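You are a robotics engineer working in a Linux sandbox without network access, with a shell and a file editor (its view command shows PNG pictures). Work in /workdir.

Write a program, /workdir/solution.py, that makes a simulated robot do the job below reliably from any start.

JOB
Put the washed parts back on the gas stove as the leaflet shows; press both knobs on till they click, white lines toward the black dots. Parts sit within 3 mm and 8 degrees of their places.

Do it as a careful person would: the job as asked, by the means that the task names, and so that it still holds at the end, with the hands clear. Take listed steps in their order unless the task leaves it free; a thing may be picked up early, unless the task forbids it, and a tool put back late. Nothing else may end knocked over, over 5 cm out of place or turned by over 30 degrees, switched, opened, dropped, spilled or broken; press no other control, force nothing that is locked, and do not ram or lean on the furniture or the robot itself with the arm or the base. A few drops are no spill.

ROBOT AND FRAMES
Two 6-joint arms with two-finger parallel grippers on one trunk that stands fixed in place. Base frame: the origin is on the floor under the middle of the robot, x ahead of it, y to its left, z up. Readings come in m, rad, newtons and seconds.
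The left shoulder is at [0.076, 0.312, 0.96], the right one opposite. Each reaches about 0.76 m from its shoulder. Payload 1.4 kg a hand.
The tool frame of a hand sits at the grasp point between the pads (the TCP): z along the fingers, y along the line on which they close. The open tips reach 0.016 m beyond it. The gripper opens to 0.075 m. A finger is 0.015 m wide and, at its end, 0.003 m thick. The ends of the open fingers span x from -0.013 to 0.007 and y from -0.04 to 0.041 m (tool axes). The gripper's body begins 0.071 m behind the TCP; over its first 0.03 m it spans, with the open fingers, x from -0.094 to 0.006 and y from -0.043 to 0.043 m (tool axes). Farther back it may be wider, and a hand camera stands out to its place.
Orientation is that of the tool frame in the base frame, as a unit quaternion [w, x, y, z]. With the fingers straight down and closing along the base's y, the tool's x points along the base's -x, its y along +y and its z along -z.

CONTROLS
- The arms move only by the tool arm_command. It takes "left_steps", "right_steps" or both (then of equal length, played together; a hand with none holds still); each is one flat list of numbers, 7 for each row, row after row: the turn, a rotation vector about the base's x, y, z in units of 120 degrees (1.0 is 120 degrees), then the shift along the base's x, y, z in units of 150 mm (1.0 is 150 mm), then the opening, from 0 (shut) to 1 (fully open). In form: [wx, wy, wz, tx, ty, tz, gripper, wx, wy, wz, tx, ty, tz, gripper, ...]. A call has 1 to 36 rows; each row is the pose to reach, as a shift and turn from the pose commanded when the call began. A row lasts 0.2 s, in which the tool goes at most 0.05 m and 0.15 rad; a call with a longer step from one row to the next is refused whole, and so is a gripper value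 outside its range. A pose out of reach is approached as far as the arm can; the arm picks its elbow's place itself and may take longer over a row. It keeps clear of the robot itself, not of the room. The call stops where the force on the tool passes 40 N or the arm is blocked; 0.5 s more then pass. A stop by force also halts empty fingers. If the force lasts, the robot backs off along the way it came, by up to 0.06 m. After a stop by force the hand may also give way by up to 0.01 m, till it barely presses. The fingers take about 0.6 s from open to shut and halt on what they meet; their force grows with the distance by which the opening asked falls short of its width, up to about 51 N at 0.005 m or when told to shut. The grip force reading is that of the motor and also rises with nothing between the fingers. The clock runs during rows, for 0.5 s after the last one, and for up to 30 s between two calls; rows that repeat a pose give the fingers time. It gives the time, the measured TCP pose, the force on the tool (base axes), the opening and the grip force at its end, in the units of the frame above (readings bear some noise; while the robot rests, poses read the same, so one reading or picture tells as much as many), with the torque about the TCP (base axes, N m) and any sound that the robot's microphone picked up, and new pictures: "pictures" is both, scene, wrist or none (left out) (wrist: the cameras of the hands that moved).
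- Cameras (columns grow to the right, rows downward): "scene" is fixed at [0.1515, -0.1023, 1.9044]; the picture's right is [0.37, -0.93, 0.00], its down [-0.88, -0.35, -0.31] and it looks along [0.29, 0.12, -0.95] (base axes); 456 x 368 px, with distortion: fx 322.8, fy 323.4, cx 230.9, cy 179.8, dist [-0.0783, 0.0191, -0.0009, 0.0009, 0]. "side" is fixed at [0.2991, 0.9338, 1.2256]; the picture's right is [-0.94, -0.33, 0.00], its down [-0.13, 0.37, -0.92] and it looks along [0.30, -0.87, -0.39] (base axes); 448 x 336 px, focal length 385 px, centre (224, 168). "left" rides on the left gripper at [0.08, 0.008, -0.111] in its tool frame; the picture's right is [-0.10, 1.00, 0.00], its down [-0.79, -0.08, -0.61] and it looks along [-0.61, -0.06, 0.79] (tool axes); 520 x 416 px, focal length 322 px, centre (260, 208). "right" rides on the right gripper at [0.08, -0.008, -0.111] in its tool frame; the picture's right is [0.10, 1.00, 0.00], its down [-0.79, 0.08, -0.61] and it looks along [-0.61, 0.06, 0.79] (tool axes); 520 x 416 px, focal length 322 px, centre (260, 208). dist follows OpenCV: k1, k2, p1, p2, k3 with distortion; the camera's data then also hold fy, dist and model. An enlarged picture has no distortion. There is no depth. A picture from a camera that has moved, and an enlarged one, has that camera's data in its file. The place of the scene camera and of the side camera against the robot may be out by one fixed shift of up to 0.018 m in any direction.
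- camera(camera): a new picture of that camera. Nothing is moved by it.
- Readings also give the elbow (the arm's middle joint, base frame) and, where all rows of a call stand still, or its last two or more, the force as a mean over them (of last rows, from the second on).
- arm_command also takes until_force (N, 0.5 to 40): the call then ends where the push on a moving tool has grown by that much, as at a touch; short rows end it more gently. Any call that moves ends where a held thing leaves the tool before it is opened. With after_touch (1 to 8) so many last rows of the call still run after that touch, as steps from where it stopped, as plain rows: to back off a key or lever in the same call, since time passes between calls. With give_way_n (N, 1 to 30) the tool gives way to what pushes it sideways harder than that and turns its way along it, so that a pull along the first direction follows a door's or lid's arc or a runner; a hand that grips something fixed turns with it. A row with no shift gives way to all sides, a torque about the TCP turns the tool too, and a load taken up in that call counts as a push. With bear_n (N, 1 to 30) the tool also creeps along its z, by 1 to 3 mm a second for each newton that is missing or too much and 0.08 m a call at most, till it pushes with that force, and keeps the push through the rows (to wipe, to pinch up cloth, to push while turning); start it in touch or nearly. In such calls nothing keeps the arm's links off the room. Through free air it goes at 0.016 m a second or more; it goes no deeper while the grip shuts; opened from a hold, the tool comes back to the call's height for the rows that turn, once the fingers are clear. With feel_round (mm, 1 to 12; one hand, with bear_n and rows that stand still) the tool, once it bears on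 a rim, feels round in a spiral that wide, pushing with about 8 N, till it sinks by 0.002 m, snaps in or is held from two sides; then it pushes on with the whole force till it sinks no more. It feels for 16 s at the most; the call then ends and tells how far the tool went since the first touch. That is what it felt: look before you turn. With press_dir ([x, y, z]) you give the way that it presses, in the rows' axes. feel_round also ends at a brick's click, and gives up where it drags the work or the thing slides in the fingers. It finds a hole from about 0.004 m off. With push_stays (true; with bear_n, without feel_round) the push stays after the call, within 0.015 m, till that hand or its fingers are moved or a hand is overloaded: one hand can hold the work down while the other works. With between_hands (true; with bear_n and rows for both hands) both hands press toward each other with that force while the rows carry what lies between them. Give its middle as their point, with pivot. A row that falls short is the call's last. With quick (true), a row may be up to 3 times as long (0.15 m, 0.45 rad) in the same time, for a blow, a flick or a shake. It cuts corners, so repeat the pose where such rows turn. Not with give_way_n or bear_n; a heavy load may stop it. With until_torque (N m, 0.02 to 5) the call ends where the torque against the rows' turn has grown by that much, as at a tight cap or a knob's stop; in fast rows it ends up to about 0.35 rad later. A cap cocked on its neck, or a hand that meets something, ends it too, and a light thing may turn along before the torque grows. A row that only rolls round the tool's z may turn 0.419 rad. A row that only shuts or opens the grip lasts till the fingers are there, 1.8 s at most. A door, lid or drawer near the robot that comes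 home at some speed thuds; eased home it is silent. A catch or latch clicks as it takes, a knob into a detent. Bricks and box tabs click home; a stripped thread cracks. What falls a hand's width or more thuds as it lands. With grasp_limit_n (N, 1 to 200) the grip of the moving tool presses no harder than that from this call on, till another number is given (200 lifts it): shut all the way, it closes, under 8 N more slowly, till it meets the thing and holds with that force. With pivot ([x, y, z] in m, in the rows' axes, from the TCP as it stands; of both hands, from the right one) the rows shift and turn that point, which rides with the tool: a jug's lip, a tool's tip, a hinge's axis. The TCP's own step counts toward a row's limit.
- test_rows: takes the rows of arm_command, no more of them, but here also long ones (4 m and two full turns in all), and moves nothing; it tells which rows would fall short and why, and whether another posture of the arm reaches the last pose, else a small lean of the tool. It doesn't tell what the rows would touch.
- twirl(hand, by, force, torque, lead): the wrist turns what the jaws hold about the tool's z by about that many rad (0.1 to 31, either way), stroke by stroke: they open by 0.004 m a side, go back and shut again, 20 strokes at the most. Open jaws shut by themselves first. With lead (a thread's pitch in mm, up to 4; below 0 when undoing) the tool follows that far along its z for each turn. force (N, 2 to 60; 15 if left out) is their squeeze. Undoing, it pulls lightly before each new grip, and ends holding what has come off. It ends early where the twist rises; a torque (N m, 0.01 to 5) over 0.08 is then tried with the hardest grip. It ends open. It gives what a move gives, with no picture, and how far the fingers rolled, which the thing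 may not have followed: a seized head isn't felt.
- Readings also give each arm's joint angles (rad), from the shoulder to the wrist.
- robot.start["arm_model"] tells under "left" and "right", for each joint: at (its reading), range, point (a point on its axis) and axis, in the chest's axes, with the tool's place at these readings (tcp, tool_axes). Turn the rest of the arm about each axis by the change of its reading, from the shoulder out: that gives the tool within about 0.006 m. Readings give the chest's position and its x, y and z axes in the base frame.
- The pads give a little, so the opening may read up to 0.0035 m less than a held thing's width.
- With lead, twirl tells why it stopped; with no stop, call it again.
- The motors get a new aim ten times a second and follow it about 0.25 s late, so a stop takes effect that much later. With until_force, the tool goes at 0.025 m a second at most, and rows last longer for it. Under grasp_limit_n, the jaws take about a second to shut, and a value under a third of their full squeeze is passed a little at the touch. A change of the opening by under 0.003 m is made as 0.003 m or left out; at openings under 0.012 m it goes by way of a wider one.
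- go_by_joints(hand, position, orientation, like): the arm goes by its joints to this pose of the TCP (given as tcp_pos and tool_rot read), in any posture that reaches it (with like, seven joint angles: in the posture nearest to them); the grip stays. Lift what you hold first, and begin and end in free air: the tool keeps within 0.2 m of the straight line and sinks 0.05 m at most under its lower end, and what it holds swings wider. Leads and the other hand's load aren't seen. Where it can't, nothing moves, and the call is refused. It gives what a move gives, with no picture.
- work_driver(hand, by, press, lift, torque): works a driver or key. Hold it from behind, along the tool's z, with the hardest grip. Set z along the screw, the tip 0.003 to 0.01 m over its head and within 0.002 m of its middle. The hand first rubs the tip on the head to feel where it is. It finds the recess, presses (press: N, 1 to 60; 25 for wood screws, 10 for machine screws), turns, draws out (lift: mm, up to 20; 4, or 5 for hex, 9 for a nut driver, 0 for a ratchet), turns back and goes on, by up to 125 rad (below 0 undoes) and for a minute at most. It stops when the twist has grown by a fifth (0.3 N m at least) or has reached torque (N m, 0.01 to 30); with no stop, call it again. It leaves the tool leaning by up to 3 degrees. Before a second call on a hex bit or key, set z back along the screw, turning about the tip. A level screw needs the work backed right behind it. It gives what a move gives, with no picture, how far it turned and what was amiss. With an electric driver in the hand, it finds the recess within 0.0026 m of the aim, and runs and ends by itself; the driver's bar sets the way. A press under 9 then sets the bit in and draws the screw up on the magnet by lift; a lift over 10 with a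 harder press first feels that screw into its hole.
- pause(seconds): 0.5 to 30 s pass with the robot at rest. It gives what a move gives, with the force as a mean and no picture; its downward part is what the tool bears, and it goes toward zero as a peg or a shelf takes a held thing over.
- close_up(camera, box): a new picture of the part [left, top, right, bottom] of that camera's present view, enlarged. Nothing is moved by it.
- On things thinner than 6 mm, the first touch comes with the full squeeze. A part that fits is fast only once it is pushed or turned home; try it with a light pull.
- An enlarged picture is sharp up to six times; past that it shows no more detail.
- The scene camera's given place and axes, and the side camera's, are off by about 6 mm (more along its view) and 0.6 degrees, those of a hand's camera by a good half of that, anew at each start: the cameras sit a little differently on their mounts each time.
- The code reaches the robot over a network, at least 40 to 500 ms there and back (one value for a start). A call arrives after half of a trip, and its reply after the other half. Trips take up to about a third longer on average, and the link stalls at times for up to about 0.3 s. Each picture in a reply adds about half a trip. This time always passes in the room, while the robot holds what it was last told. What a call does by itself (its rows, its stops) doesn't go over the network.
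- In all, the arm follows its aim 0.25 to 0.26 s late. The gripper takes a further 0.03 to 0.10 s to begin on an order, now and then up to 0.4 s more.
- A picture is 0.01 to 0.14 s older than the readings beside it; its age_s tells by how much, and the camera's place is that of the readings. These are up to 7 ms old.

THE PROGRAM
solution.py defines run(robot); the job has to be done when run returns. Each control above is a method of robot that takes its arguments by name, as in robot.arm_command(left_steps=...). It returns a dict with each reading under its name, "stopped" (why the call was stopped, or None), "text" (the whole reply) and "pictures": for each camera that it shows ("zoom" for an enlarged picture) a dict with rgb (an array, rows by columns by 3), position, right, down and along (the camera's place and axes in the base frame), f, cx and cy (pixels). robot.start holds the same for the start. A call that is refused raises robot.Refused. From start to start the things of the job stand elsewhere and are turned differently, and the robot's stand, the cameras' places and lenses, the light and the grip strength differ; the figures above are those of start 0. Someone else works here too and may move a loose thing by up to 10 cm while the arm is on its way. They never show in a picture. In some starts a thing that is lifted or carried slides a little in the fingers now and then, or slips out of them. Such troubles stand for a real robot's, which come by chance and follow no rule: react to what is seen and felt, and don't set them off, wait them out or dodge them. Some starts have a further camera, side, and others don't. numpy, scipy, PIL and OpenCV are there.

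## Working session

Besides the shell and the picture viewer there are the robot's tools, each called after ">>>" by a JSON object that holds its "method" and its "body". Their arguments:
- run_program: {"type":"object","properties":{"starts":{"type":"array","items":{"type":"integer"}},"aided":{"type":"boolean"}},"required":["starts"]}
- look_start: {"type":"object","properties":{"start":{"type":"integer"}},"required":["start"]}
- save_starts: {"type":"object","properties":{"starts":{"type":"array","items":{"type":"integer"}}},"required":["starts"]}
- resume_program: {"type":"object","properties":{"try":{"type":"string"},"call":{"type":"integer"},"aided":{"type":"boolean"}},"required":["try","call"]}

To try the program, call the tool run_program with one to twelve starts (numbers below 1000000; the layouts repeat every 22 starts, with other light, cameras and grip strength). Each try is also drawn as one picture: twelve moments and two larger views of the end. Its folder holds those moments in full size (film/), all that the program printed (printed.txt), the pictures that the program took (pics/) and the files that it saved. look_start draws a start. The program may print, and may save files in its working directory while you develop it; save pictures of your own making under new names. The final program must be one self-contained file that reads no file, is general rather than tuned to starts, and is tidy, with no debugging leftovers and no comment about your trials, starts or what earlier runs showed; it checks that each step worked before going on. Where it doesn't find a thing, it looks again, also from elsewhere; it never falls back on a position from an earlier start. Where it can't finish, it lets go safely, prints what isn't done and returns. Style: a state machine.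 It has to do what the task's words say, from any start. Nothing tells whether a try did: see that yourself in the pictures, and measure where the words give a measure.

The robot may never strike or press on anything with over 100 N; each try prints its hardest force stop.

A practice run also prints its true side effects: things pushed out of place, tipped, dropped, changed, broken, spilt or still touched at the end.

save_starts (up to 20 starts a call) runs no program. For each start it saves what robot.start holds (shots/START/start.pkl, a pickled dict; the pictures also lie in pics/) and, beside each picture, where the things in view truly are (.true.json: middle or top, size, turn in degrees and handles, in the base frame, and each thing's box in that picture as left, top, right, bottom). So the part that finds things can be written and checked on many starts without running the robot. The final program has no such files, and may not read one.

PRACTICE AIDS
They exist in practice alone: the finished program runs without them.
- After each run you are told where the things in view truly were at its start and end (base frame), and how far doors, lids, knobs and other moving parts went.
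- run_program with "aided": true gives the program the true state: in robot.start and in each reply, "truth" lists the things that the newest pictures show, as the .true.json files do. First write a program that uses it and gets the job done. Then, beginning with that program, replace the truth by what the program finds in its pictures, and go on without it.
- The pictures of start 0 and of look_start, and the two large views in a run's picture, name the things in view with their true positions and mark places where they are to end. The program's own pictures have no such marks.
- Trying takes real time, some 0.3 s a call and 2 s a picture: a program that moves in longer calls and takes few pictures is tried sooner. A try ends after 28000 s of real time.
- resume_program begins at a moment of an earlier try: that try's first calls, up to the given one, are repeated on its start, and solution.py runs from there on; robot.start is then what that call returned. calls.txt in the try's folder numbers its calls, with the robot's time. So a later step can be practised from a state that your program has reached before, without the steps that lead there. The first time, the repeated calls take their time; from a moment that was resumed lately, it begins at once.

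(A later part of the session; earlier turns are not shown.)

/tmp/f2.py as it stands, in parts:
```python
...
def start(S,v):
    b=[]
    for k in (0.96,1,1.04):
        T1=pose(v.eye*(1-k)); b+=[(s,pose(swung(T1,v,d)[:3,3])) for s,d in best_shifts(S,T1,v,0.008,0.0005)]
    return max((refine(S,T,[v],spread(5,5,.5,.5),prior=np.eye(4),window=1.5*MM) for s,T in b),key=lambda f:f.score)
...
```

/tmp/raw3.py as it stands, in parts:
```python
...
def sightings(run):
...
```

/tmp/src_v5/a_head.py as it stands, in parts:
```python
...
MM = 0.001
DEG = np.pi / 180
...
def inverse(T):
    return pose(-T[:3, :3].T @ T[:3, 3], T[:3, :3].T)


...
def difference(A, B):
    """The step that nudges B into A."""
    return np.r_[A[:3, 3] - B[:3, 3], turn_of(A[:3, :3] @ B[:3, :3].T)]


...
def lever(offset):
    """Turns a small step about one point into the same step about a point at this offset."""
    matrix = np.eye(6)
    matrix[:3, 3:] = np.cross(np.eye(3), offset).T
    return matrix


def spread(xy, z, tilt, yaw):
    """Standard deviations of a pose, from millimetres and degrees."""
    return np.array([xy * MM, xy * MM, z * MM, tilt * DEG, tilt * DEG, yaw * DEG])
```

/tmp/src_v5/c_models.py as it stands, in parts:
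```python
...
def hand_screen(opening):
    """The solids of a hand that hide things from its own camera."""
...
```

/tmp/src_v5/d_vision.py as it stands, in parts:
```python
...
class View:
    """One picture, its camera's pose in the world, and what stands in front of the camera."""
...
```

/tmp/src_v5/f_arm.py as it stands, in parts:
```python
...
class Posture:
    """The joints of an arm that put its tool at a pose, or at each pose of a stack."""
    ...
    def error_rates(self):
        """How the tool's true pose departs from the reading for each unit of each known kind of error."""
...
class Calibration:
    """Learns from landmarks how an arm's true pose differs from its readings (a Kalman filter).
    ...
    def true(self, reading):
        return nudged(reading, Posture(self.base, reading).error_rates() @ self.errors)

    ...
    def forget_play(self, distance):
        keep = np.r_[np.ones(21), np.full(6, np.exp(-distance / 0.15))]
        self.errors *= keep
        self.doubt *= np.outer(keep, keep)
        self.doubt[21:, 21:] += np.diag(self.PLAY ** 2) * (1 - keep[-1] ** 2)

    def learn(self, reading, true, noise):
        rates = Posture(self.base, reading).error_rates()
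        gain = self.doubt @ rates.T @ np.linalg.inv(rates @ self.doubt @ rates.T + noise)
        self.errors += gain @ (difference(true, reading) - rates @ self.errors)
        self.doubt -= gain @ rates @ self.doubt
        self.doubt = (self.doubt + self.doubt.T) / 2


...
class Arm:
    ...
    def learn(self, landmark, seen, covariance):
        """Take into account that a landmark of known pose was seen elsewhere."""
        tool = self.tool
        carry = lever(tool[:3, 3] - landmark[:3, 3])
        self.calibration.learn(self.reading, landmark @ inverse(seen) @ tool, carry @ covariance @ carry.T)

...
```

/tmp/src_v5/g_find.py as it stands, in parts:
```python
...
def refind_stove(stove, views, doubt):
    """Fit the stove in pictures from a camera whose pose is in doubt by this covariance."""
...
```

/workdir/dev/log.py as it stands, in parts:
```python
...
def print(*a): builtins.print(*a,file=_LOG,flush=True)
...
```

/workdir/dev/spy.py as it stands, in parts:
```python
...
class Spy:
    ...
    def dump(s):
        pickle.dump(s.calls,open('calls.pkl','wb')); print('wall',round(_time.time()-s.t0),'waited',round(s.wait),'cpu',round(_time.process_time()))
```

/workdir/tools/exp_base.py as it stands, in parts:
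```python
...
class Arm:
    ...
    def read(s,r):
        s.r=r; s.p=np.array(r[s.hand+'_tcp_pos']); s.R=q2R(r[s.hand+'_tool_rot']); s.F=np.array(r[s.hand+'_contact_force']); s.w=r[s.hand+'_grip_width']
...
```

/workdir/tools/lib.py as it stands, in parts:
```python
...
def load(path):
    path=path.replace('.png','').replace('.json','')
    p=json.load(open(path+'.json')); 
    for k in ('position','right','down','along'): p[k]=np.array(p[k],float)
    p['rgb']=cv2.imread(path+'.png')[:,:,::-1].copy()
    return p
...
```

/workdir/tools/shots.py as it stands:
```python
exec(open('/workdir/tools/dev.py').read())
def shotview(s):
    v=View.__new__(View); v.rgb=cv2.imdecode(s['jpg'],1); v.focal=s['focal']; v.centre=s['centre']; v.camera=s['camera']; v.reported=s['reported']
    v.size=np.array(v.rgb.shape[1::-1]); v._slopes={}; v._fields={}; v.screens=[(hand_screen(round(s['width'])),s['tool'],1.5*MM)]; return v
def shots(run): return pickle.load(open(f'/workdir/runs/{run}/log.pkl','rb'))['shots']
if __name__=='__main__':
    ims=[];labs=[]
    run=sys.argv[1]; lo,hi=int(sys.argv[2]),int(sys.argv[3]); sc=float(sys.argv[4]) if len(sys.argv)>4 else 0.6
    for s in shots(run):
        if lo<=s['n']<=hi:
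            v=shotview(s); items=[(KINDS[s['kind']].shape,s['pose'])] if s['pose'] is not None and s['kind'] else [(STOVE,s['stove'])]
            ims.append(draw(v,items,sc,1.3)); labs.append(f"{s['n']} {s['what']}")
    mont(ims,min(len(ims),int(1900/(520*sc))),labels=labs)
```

```bash
cd /workdir; cat > /tmp/raw4.py <<'E'
exec(open('/tmp/raw3.py').read().split("if __name__=='__main__':\n  for")[0])
O=[o for o in sightings('016_start22') if o['side']=='left']; base=np.array([.06,.3,.96])
cal=Calibration(base)
for o in O[::-1]:
    if o['n']==19: continue
    cal.forget_play(1); c=lever(o['true'][:3,3]-o['stove'][:3,3]); cal.learn(o['reading'],o['true'],c@o['cov']@c.T+np.diag(spread(.5,.5,.1,.1)**2))
cal.forget_play(5); print((cal.errors[:9]/DEG).round(1),(cal.errors[9:15]/spread(1,1,1,1)).round(1),(cal.errors[15:21]/spread(1,1,1,1)).round(1))
for o in O+[o for o in sightings('017_start22') if o['side']=='left']:
    e=difference(o['true'],cal.true(o['reading'])); P=Posture(base,o['reading']); J=P.error_rates()[:,:3]; W=1/spread(1,1,.2,.2)
    x=np.linalg.lstsq(J*W[:,None],e*W,rcond=None)[0]
    print(o['n'],(e/spread(1,1,1,1)).round(1),'dq2,4,5',(x/DEG).round(1),o['q'][[0,1,3,4,5,6]].round(2))
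E
python /tmp/raw4.py; python - <<'E'
import pickle,numpy as np
C=pickle.load(open('/workdir/runs/016_start22/calls.pkl','rb'))
for i in (23,38,40): print(i+1,C[i]['reply']['left_joint angles'],C[i]['reply']['left_contact_force'])
C=pickle.load(open('/workdir/runs/017_start22/calls.pkl','rb'))
for i in (22,37): print(i+1,C[i]['reply']['left_joint angles'],C[i]['reply']['left_contact_force'])
s=pickle.load(open('/workdir/shots/22/start.pkl','rb')); print([(j['range']) for j in s['arm_model']['left']['joints']] if 'joints' in s['arm_model']['left'] else s['arm_model']['left'])
E
```

```text
[ 0.3 -0.9 -4.1 -2.1  1.3  0.3  0.2  0.7  0.6] [-0.7  4.8 18.5  0.7 -0.4  0.2] [-1.2 -1.  -1.1 -0.3  0.1  0.9]
19 [ 8.3 -4.1 17.  -1.6 -3.1  0.1] dq2,4,5 [-0.8 -2.1 -0.7] [0.47 0.95 0.57 1.3  1.59 0.04]
20 [-0.3  0.6  0.3 -0.  -0.1  0. ] dq2,4,5 [-0.6  1.2 -0.6] [ 0.61  1.09  0.6   1.23  1.43 -0.36]
21 [-1.1 -1.1  0.1 -0.1  0.  -0.3] dq2,4,5 [-0.2  0.3 -0.2] [0.57 0.95 0.86 0.98 1.87 0.53]
22 [ 1.5  0.8  0.1 -0.1 -0.1  0.2] dq2,4,5 [ 0.1 -0.2 -0.1] [0.59 0.62 1.16 1.02 1.65 0.28]
23 [-0.3 -0.8  0.1 -0.1 -0.2  0. ] dq2,4,5 [-0.2  0.4 -0.4] [ 0.47  0.83  0.9   1.04  1.49 -0.15]
51 [-0.2 -0.5  0.5 -0.   0.1  0.1] dq2,4,5 [ 0.  -0.2  0.2] [ 0.42  0.97  1.03  0.45  1.55 -0.02]
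60 [-0.1 -0.3  0.1  0.   0.1  0.1] dq2,4,5 [ 0.1 -0.3  0.3] [ 0.41  0.98  1.02  0.41  1.52 -0.02]
70 [ 0.  -1.4  0.   0.   0.1  0.1] dq2,4,5 [ 0.2 -0.5  0.3] [ 0.4   0.84  1.26  0.31  1.52 -0.03]
167 [ 0.8  1.4  0.5 -0.   0.   0.2] dq2,4,5 [ 0.  -0.2  0.1] [0.43 0.97 1.   0.47 1.65 0.11]
173 [ 0.3  0.6 -0.   0.   0.1  0.1] dq2,4,5 [ 0.1 -0.3  0.2] [0.44 1.   1.01 0.42 1.66 0.12]
177 [-0.3 -0.3 -0.4  0.1  0.1  0. ] dq2,4,5 [ 0.1 -0.2  0.2] [0.44 1.   1.01 0.42 1.66 0.12]
185 [ 0.7  1.1  0.1 -0.   0.1  0.2] dq2,4,5 [ 0.1 -0.2  0.2] [0.45 0.83 1.24 0.36 1.66 0.12]
231 [-1.  -0.4 -0.3  0.2  0.1 -0.3] dq2,4,5 [-0.1  0.1  0.1] [ 0.58  0.67  1.67 -0.06  2.09  0.38]
255 [-0.6 -0.7  0.5  0.1 -0.4 -0.1] dq2,4,5 [-0.4  0.7 -0.6] [0.49 0.78 0.98 0.86 1.78 0.32]
301 [-0.1  0.2 -0.3 -0.1  0.  -0.2] dq2,4,5 [-0.1  0.2 -0.2] [0.64 0.94 1.   1.11 2.17 1.31]
307 [-0.2  0.5 -0.5 -0.  -0.  -0.1] dq2,4,5 [-0.2  0.5 -0.3] [0.64 0.99 0.92 1.15 2.19 1.35]
313 [ 0.   0.2 -0.2 -0.1 -0.  -0.1] dq2,4,5 [-0.1  0.2 -0.2] [0.64 1.   0.89 1.17 2.19 1.35]
325 [ 0.6  0.2 -1.1  0.1  0.   0.1] dq2,4,5 [ 0.2 -0.2  0.1] [0.7  0.96 0.92 1.21 2.21 1.4 ]
19 [ 8.2 -3.3 16.3 -1.6 -3.1  0.2] dq2,4,5 [-1.  -1.5 -0.9] [0.47 0.95 0.57 1.3  1.59 0.04]
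20 [-0.1  1.   0.5 -0.  -0.1  0. ] dq2,4,5 [-0.7  1.2 -0.6] [ 0.61  1.09  0.58  1.24  1.44 -0.36]
21 [-2.4  0.1 -0.2 -0.2  0.  -0.3] dq2,4,5 [-1.7  3.4 -1.8] [0.58 1.07 0.56 1.18 1.88 0.56]
22 [-1.9  0.7 -3.8  0.3  0.5 -0. ] dq2,4,5 [-0.   0.8 -0.2] [0.57 0.65 1.07 1.06 1.66 0.24]
24 [-0.295, 0.942, 0.0, 1.068, 1.072, 1.59, -0.014] [-7.0, -1.5, 0.3]
39 [-0.298, 0.944, 0.0, 1.089, 1.093, 1.686, 0.501] [-7.1, -1.5, -0.2]
41 [-0.237, 0.56, 0.0, 1.991, -0.127, 1.677, 0.073] [4.4, 1.3, -1.4]
23 [-0.251, 0.911, 0.0, 1.197, 0.986, 1.588, 0.023] [-6.8, -1.5, -0.1]
38 [-0.248, 0.955, 0.0, 1.114, 1.066, 1.665, 0.538] [-5.8, -0.8, 0.2]
{'at': [-0.61907, 0.07383, 0.0, 1.70257, 1.35944, 1.57813, -0.61087], 'range': [[-2.58309, 3.01942], [-1.53589, 2.05949], [0.0, 0.0], [0.03491, 3.05433], [-1.53589, 1.53589], [0.03491, 3.10669], [-2.05949, 2.05949]], 'point': [[0.06, 0.3, -0.0409], [0.0763, 0.3116, 0.0], [0.0763, 0.3116, 0.0], [0.0922, 0.3229, 0.2633], [0.2975, 0.4692, 0.272], [0.33, 0.4923, 0.1982], [0.2978, 0.4698, 0.1627]], 'axis': [[0.0, 0.0, -1.0], [-0.5802, 0.8144, 0.0], [0.0, 0.0, 0.0], [-0.5802, 0.8144, 0.0], [-0.5802, 0.8144, 0.0], [0.8144, 0.5802, 0.0057], [-0.0004, -0.0093, 1.0]], 'slides': [False, False, False, False, False, False, False], 'tcp': [0.2539, 0.4706, 0.0317], 'tool_axes': [[-1.0, -0.0083, -0.0004], [-0.0083, 0.9999, 0.0093], [0.0004, 0.0093, -1.0]]}
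```

```bash
cd /workdir; sed -n 17,22p runs/017_start22/calls.txt | cut -c1-200; cat > solution.py <<'E'
import numpy as np, pickle
def run(robot):
    out=[robot.start]
    out.append(robot.camera(camera='left'))
    robot.pause(seconds=2)
    out.append(robot.camera(camera='left'))
    for st in ([0,0,0,0,0,0.03,1],[0,0,0,0,0,-0.06,1],[0,0,0,-0.1,0.05,0,1],[0,0,0,0.1,-0.05,0,1],[0,0,0,0,0,-0.2,1],[0,0,0,0,0,0.23,1]):
        out.append(robot.arm_command(left_steps=st*2,pictures='wrist'))
    pickle.dump(out,open('out.pkl','wb'))
E
```

```text
17 53.9 s arm_command
18 59.1 s arm_command
19 64.4 s arm_command
20 67.7 s arm_command
21 73.1 s arm_command
22 76.1 s arm_command
```

>>> {"method": "resume_program", "body": {"try": "017_start22", "call": 19}}

```text
start 22: the program ran to its end; ended at 74 s after 9 calls; force stops 0; side effects: none; picture: runs/018_start22/film.png
truly, at the start (base frame, m): large burner body middle [0.519, 0.428, 0.759], turned -44.0 degrees; large burner crown middle [0.43, -0.464, 0.76], turned 14.0 degrees; large burner cap middle [0.453, 0.25, 0.759], turned -91.0 degrees; pan support middle [0.727, 0.363, 0.775], turned 138.0 degrees; small burner body middle [0.552, -0.339, 0.771], turned 0.0 degrees; small burner crown middle [0.408, 0.148, 0.748], turned 69.0 degrees; small burner cap middle [0.543, -0.462, 0.759], turned -91.0 degrees; pan support middle [0.721, -0.421, 0.775], turned -72.0 degrees; gas knob middle [0.559, 0.298, 0.764], turned 149.0 degrees; gas knob middle [0.538, -0.529, 0.752], turned 161.0 degrees; stove parts board middle [0.58, -0.385, 0.75], turned -90.0 degrees; burner parts board middle [0.569, 0.298, 0.75], turned -91.0 degrees
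truly, at the end (base frame, m): large burner body middle [0.519, 0.428, 0.759], turned -44.0 degrees; large burner crown middle [0.43, -0.464, 0.76], turned 14.0 degrees; large burner cap middle [0.453, 0.25, 0.759], turned -91.0 degrees; pan support middle [0.727, 0.363, 0.775], turned 138.0 degrees; small burner body middle [0.552, -0.339, 0.771], turned 0.0 degrees; small burner crown middle [0.408, 0.148, 0.748], turned 69.0 degrees; small burner cap middle [0.543, -0.462, 0.759], turned -91.0 degrees; pan support middle [0.721, -0.421, 0.775], turned -72.0 degrees; gas knob middle [0.559, 0.298, 0.764], turned 149.0 degrees; gas knob middle [0.538, -0.529, 0.752], turned 161.0 degrees; gas stove middle [0.6, -0.05, 0.784], turned -90.0 degrees; burner parts board middle [0.569, 0.298, 0.75], turned -91.0 degrees; stove leaflet middle [0.884, -0.094, 0.873], turned -93.0 degrees
```

```bash
cd /workdir; cat > /tmp/raw5.py <<'E'
exec(open('/workdir/tools/shots.py').read().split("if __name__")[0])
s=[s for s in shots('017_start22') if s['n']==19][0]; corr=s['camera']@inverse(s['reported'])
O=pickle.load(open('/workdir/runs/018_start22/out.pkl','rb'))
for r in O:
    if 'left' not in r.get('pictures',{}): print('no pic'); continue
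    v=View(r['pictures']['left'],corr); v.screens=[(hand_screen(75),s['tool'],1.5*MM)]
    f=refind_stove(s['stove'],[v],np.diag(spread(25,25,4,3)**2)); true=s['stove']@inverse(f.pose)@v.camera
    print('%.2f'%f.score,(difference(true,v.reported)/spread(1,1,1,1)).round(1),r.get('left_joint angles'),r.get('left_contact_force'),v.reported[:3,3])
E
python /tmp/raw5.py
```

```text
0.77 [12.5 -2.4 24.2 -3.8 -6.3 -1.8] [0.468, 0.948, 0.0, 0.571, 1.297, 1.587, 0.037] [7.8, -4.1, 3.3] [0.4188 0.1238 1.0237]
0.77 [10.8 -1.4 20.8 -3.2 -5.3 -1.8] None None [0.419  0.1237 1.0236]
0.76 [ 6.8  0.9 13.6 -2.2 -3.3 -1.8] None None [0.4187 0.1237 1.0231]
0.75 [ 6.   1.3 13.7 -2.3 -3.3 -1.8] [0.468, 0.967, 0.0, 0.524, 1.325, 1.587, 0.037] [5.9, -2.9, 2.6] [0.4196 0.1231 1.0266]
0.77 [ 7.   1.  14.2 -2.3 -3.4 -1.8] [0.468, 0.932, 0.0, 0.627, 1.253, 1.587, 0.035] [-4.1, 2.7, -2.0] [0.4198 0.1231 1.0177]
0.74 [ 6.   1.5 11.7 -1.8 -2.4 -1.8] [0.468, 0.805, 0.0, 0.864, 1.141, 1.587, 0.035] [-5.4, 2.4, -2.3] [0.4056 0.1306 1.0158]
0.76 [10.2 -1.2 19.  -3.  -4.8 -1.9] [0.468, 0.942, 0.0, 0.607, 1.269, 1.587, 0.035] [12.2, -6.8, 2.7] [0.4199 0.1237 1.018 ]
0.71 [ 6.6  0.9 13.5 -2.  -2.7 -1.9] [0.468, 0.88, 0.0, 0.845, 1.087, 1.587, 0.035] [-8.2, 5.0, -2.8] [0.4183 0.1243 0.987 ]
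0.76 [10.2 -1.3 20.2 -3.2 -5.1 -1.8] [0.468, 0.955, 0.0, 0.567, 1.297, 1.587, 0.035] [10.4, -4.6, 2.8] [0.4197 0.1236 1.0219]
```

```bash
cd /workdir; cat > solution.py <<'E'
import numpy as np, pickle
def run(robot):
    out=[]
    def series(tag,r,n=5):
        out.append((tag,r))
        for k in range(n): out.append(('  +',robot.camera(camera='left')))
        out.append(('  t',robot.pause(seconds=1.5)))
        out.append(('  +',robot.camera(camera='left')))
    def go(d,shares): return robot.arm_command(left_steps=[x for s in shares for x in (0,0,0,*(np.array(d)*s/0.15),1)],pictures='wrist')
    series('start',robot.start)
    back=(-0.045,0.03,-0.025); fwd=tuple(-np.array(back))
    series('back',go(back,[.5,1,1]),3)
    series('fwd fast',go(fwd,[.5,1,1]))
    go(back,[.5,1,1])
    series('fwd eased',go(fwd,[.4,.7,.87,.96,1,1]),2)
    go(back,[.5,1,1]); go(back,[.5,1,1])
    series('fwd fast, bent',go(fwd,[.5,1,1]),2)
    pickle.dump(out,open('out.pkl','wb'))
E
sed -i 's/018_start22/019_start22/; s/^for r in O:/for tag,r in O:/; s/print(.no pic.)/print(tag,r["t"])/; s/print(.%.2f.%f.score,/print(tag,r.get("t"),/; s/,v.reported\[:3,3\])/)/' /tmp/raw5.py
```

```text
(no output)
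```

>>> {"method": "resume_program", "body": {"try": "017_start22", "call": 19}}

```text
start 22: the program ran to its end; ended at 90 s after 34 calls; force stops 0; side effects: none; picture: runs/019_start22/film.png
truly, at the start (base frame, m): large burner body middle [0.519, 0.428, 0.759], turned -44.0 degrees; large burner crown middle [0.43, -0.464, 0.76], turned 14.0 degrees; large burner cap middle [0.453, 0.25, 0.759], turned -91.0 degrees; pan support middle [0.727, 0.363, 0.775], turned 138.0 degrees; small burner body middle [0.552, -0.339, 0.771], turned 0.0 degrees; small burner crown middle [0.408, 0.148, 0.748], turned 69.0 degrees; small burner cap middle [0.543, -0.462, 0.759], turned -91.0 degrees; pan support middle [0.721, -0.421, 0.775], turned -72.0 degrees; gas knob middle [0.559, 0.298, 0.764], turned 149.0 degrees; gas knob middle [0.538, -0.529, 0.752], turned 161.0 degrees; stove parts board middle [0.58, -0.385, 0.75], turned -90.0 degrees; burner parts board middle [0.569, 0.298, 0.75], turned -91.0 degrees
truly, at the end (base frame, m): large burner body middle [0.519, 0.428, 0.759], turned -44.0 degrees; large burner crown middle [0.43, -0.464, 0.76], turned 14.0 degrees; large burner cap middle [0.453, 0.25, 0.759], turned -91.0 degrees; pan support middle [0.727, 0.363, 0.775], turned 138.0 degrees; small burner body middle [0.552, -0.339, 0.771], turned 0.0 degrees; small burner crown middle [0.408, 0.148, 0.748], turned 69.0 degrees; small burner cap middle [0.543, -0.462, 0.759], turned -91.0 degrees; pan support middle [0.721, -0.421, 0.775], turned -72.0 degrees; gas knob middle [0.559, 0.298, 0.764], turned 149.0 degrees; gas knob middle [0.538, -0.529, 0.752], turned 161.0 degrees; gas stove middle [0.6, -0.05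, 0.784], turned -90.0 degrees; burner parts board middle [0.569, 0.298, 0.75], turned -91.0 degrees
```

```bash
cd /workdir; python /tmp/raw5.py; tail -n +19 runs/019_start22/calls.txt | head -12 | tr '\n' ';'
```

```text
start 64.4 [12.5 -2.4 24.2 -3.8 -6.3 -1.8] [0.468, 0.948, 0.0, 0.571, 1.297, 1.587, 0.037] [7.8, -4.1, 3.3]
  + None [10.8 -1.4 20.8 -3.2 -5.3 -1.8] None None
  + None [ 8.4 -0.1 16.6 -2.6 -4.1 -1.8] None None
  + None [ 7.   0.8 14.  -2.2 -3.3 -1.8] None None
  + None [ 6.8  0.9 13.9 -2.2 -3.3 -1.8] None None
  + None [ 6.8  0.9 13.9 -2.2 -3.3 -1.8] None None
  t 67.6
  + None [ 6.9  0.8 13.9 -2.2 -3.3 -1.8] None None
back 69.1 [-4.9  5.6  1.4 -0.4  0.5 -2.1] [0.452, 0.606, 0.0, 1.276, 0.915, 1.583, 0.021] [-9.2, 3.8, -2.5]
  + None [-1.8  3.8  4.4 -0.8 -0.4 -2.1] None None
  + None [ 2.   1.7  8.9 -1.4 -1.6 -2. ] None None
  + None [ 5.5 -0.1 12.2 -1.9 -2.6 -2. ] None None
  t 71.9
  + None [ 8.6 -1.8 15.6 -2.3 -3.5 -2.1] None None
fwd fast 73.4 [14.4 -2.5 27.5 -4.  -6.8 -1.8] [0.466, 0.958, 0.0, 0.572, 1.306, 1.583, 0.024] [11.8, -5.9, 3.7]
  + None [13.6 -2.2 26.  -4.  -6.8 -1.8] None None
  + None [11.7 -1.2 22.  -3.5 -5.8 -1.8] None None
  + None [ 9.7  0.2 17.8 -2.9 -4.6 -1.8] None None
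  + None [ 7.6  1.1 14.4 -2.3 -3.5 -1.8] None None
  + None [ 7.1  1.4 13.8 -2.2 -3.3 -1.8] None None
  t 76.7
  + None [ 7.1  1.4 13.8 -2.2 -3.3 -1.8] None None
fwd eased 80.0 [10.2 -0.3 20.  -3.1 -5.  -1.8] [0.466, 0.942, 0.0, 0.576, 1.286, 1.583, 0.024] [2.0, -0.5, 1.9]
  + None [ 8.1  0.9 15.9 -2.5 -3.8 -1.9] None None
  + None [ 7.1  1.  14.5 -2.3 -3.4 -1.9] None None
  t 82.7
  + None [ 7.   1.  14.4 -2.3 -3.4 -1.9] None None
fwd fast, bent 86.7 [ 9.5 -0.  15.8 -2.4 -3.5 -1.8] [0.454, 0.602, 0.0, 1.278, 0.927, 1.578, 0.012] [-5.6, 3.2, -1.9]
  + None [ 9.5 -0.  15.8 -2.4 -3.5 -1.8] None None
  + None [ 9.5 -0.  15.8 -2.4 -3.5 -1.8] None None
  t 89.4
  + None [ 9.6 -0.  15.7 -2.4 -3.5 -1.8] None None
19 64.4 s arm_command;20 64.6 s camera;21 64.8 s camera;22 65.0 s camera;23 65.2 s camera;24 65.4 s camera;25 67.6 s pause;26 67.8 s camera;27 69.1 s arm_command;28 69.3 s camera;29 69.5 s camera;30 69.7 s camera;
```

```bash
cd /workdir && ls && wc -l src/*.py && cat build.sh
```

```text
__pycache__
backup
build.sh
dev
pics
runs
shots
solution.py
src
start0
tools
view
  102 src/a_head.py
  130 src/b_shape.py
  216 src/c_models.py
  214 src/d_vision.py
   54 src/e_terrain.py
  322 src/f_arm.py
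  258 src/g_find.py
  255 src/h_plan.py
  484 src/i_task.py
 2035 total
#!/bin/bash
# usage: build.sh [dev files...]   (no dev files: the clean final program, with the #D lines stripped)
cd /workdir
if [ $# -gt 0 ]; then cat src/*.py "$@" > solution.py; else cat src/*.py | grep -v '  #D$' > solution.py; fi
python -m py_compile solution.py && wc -l solution.py
```

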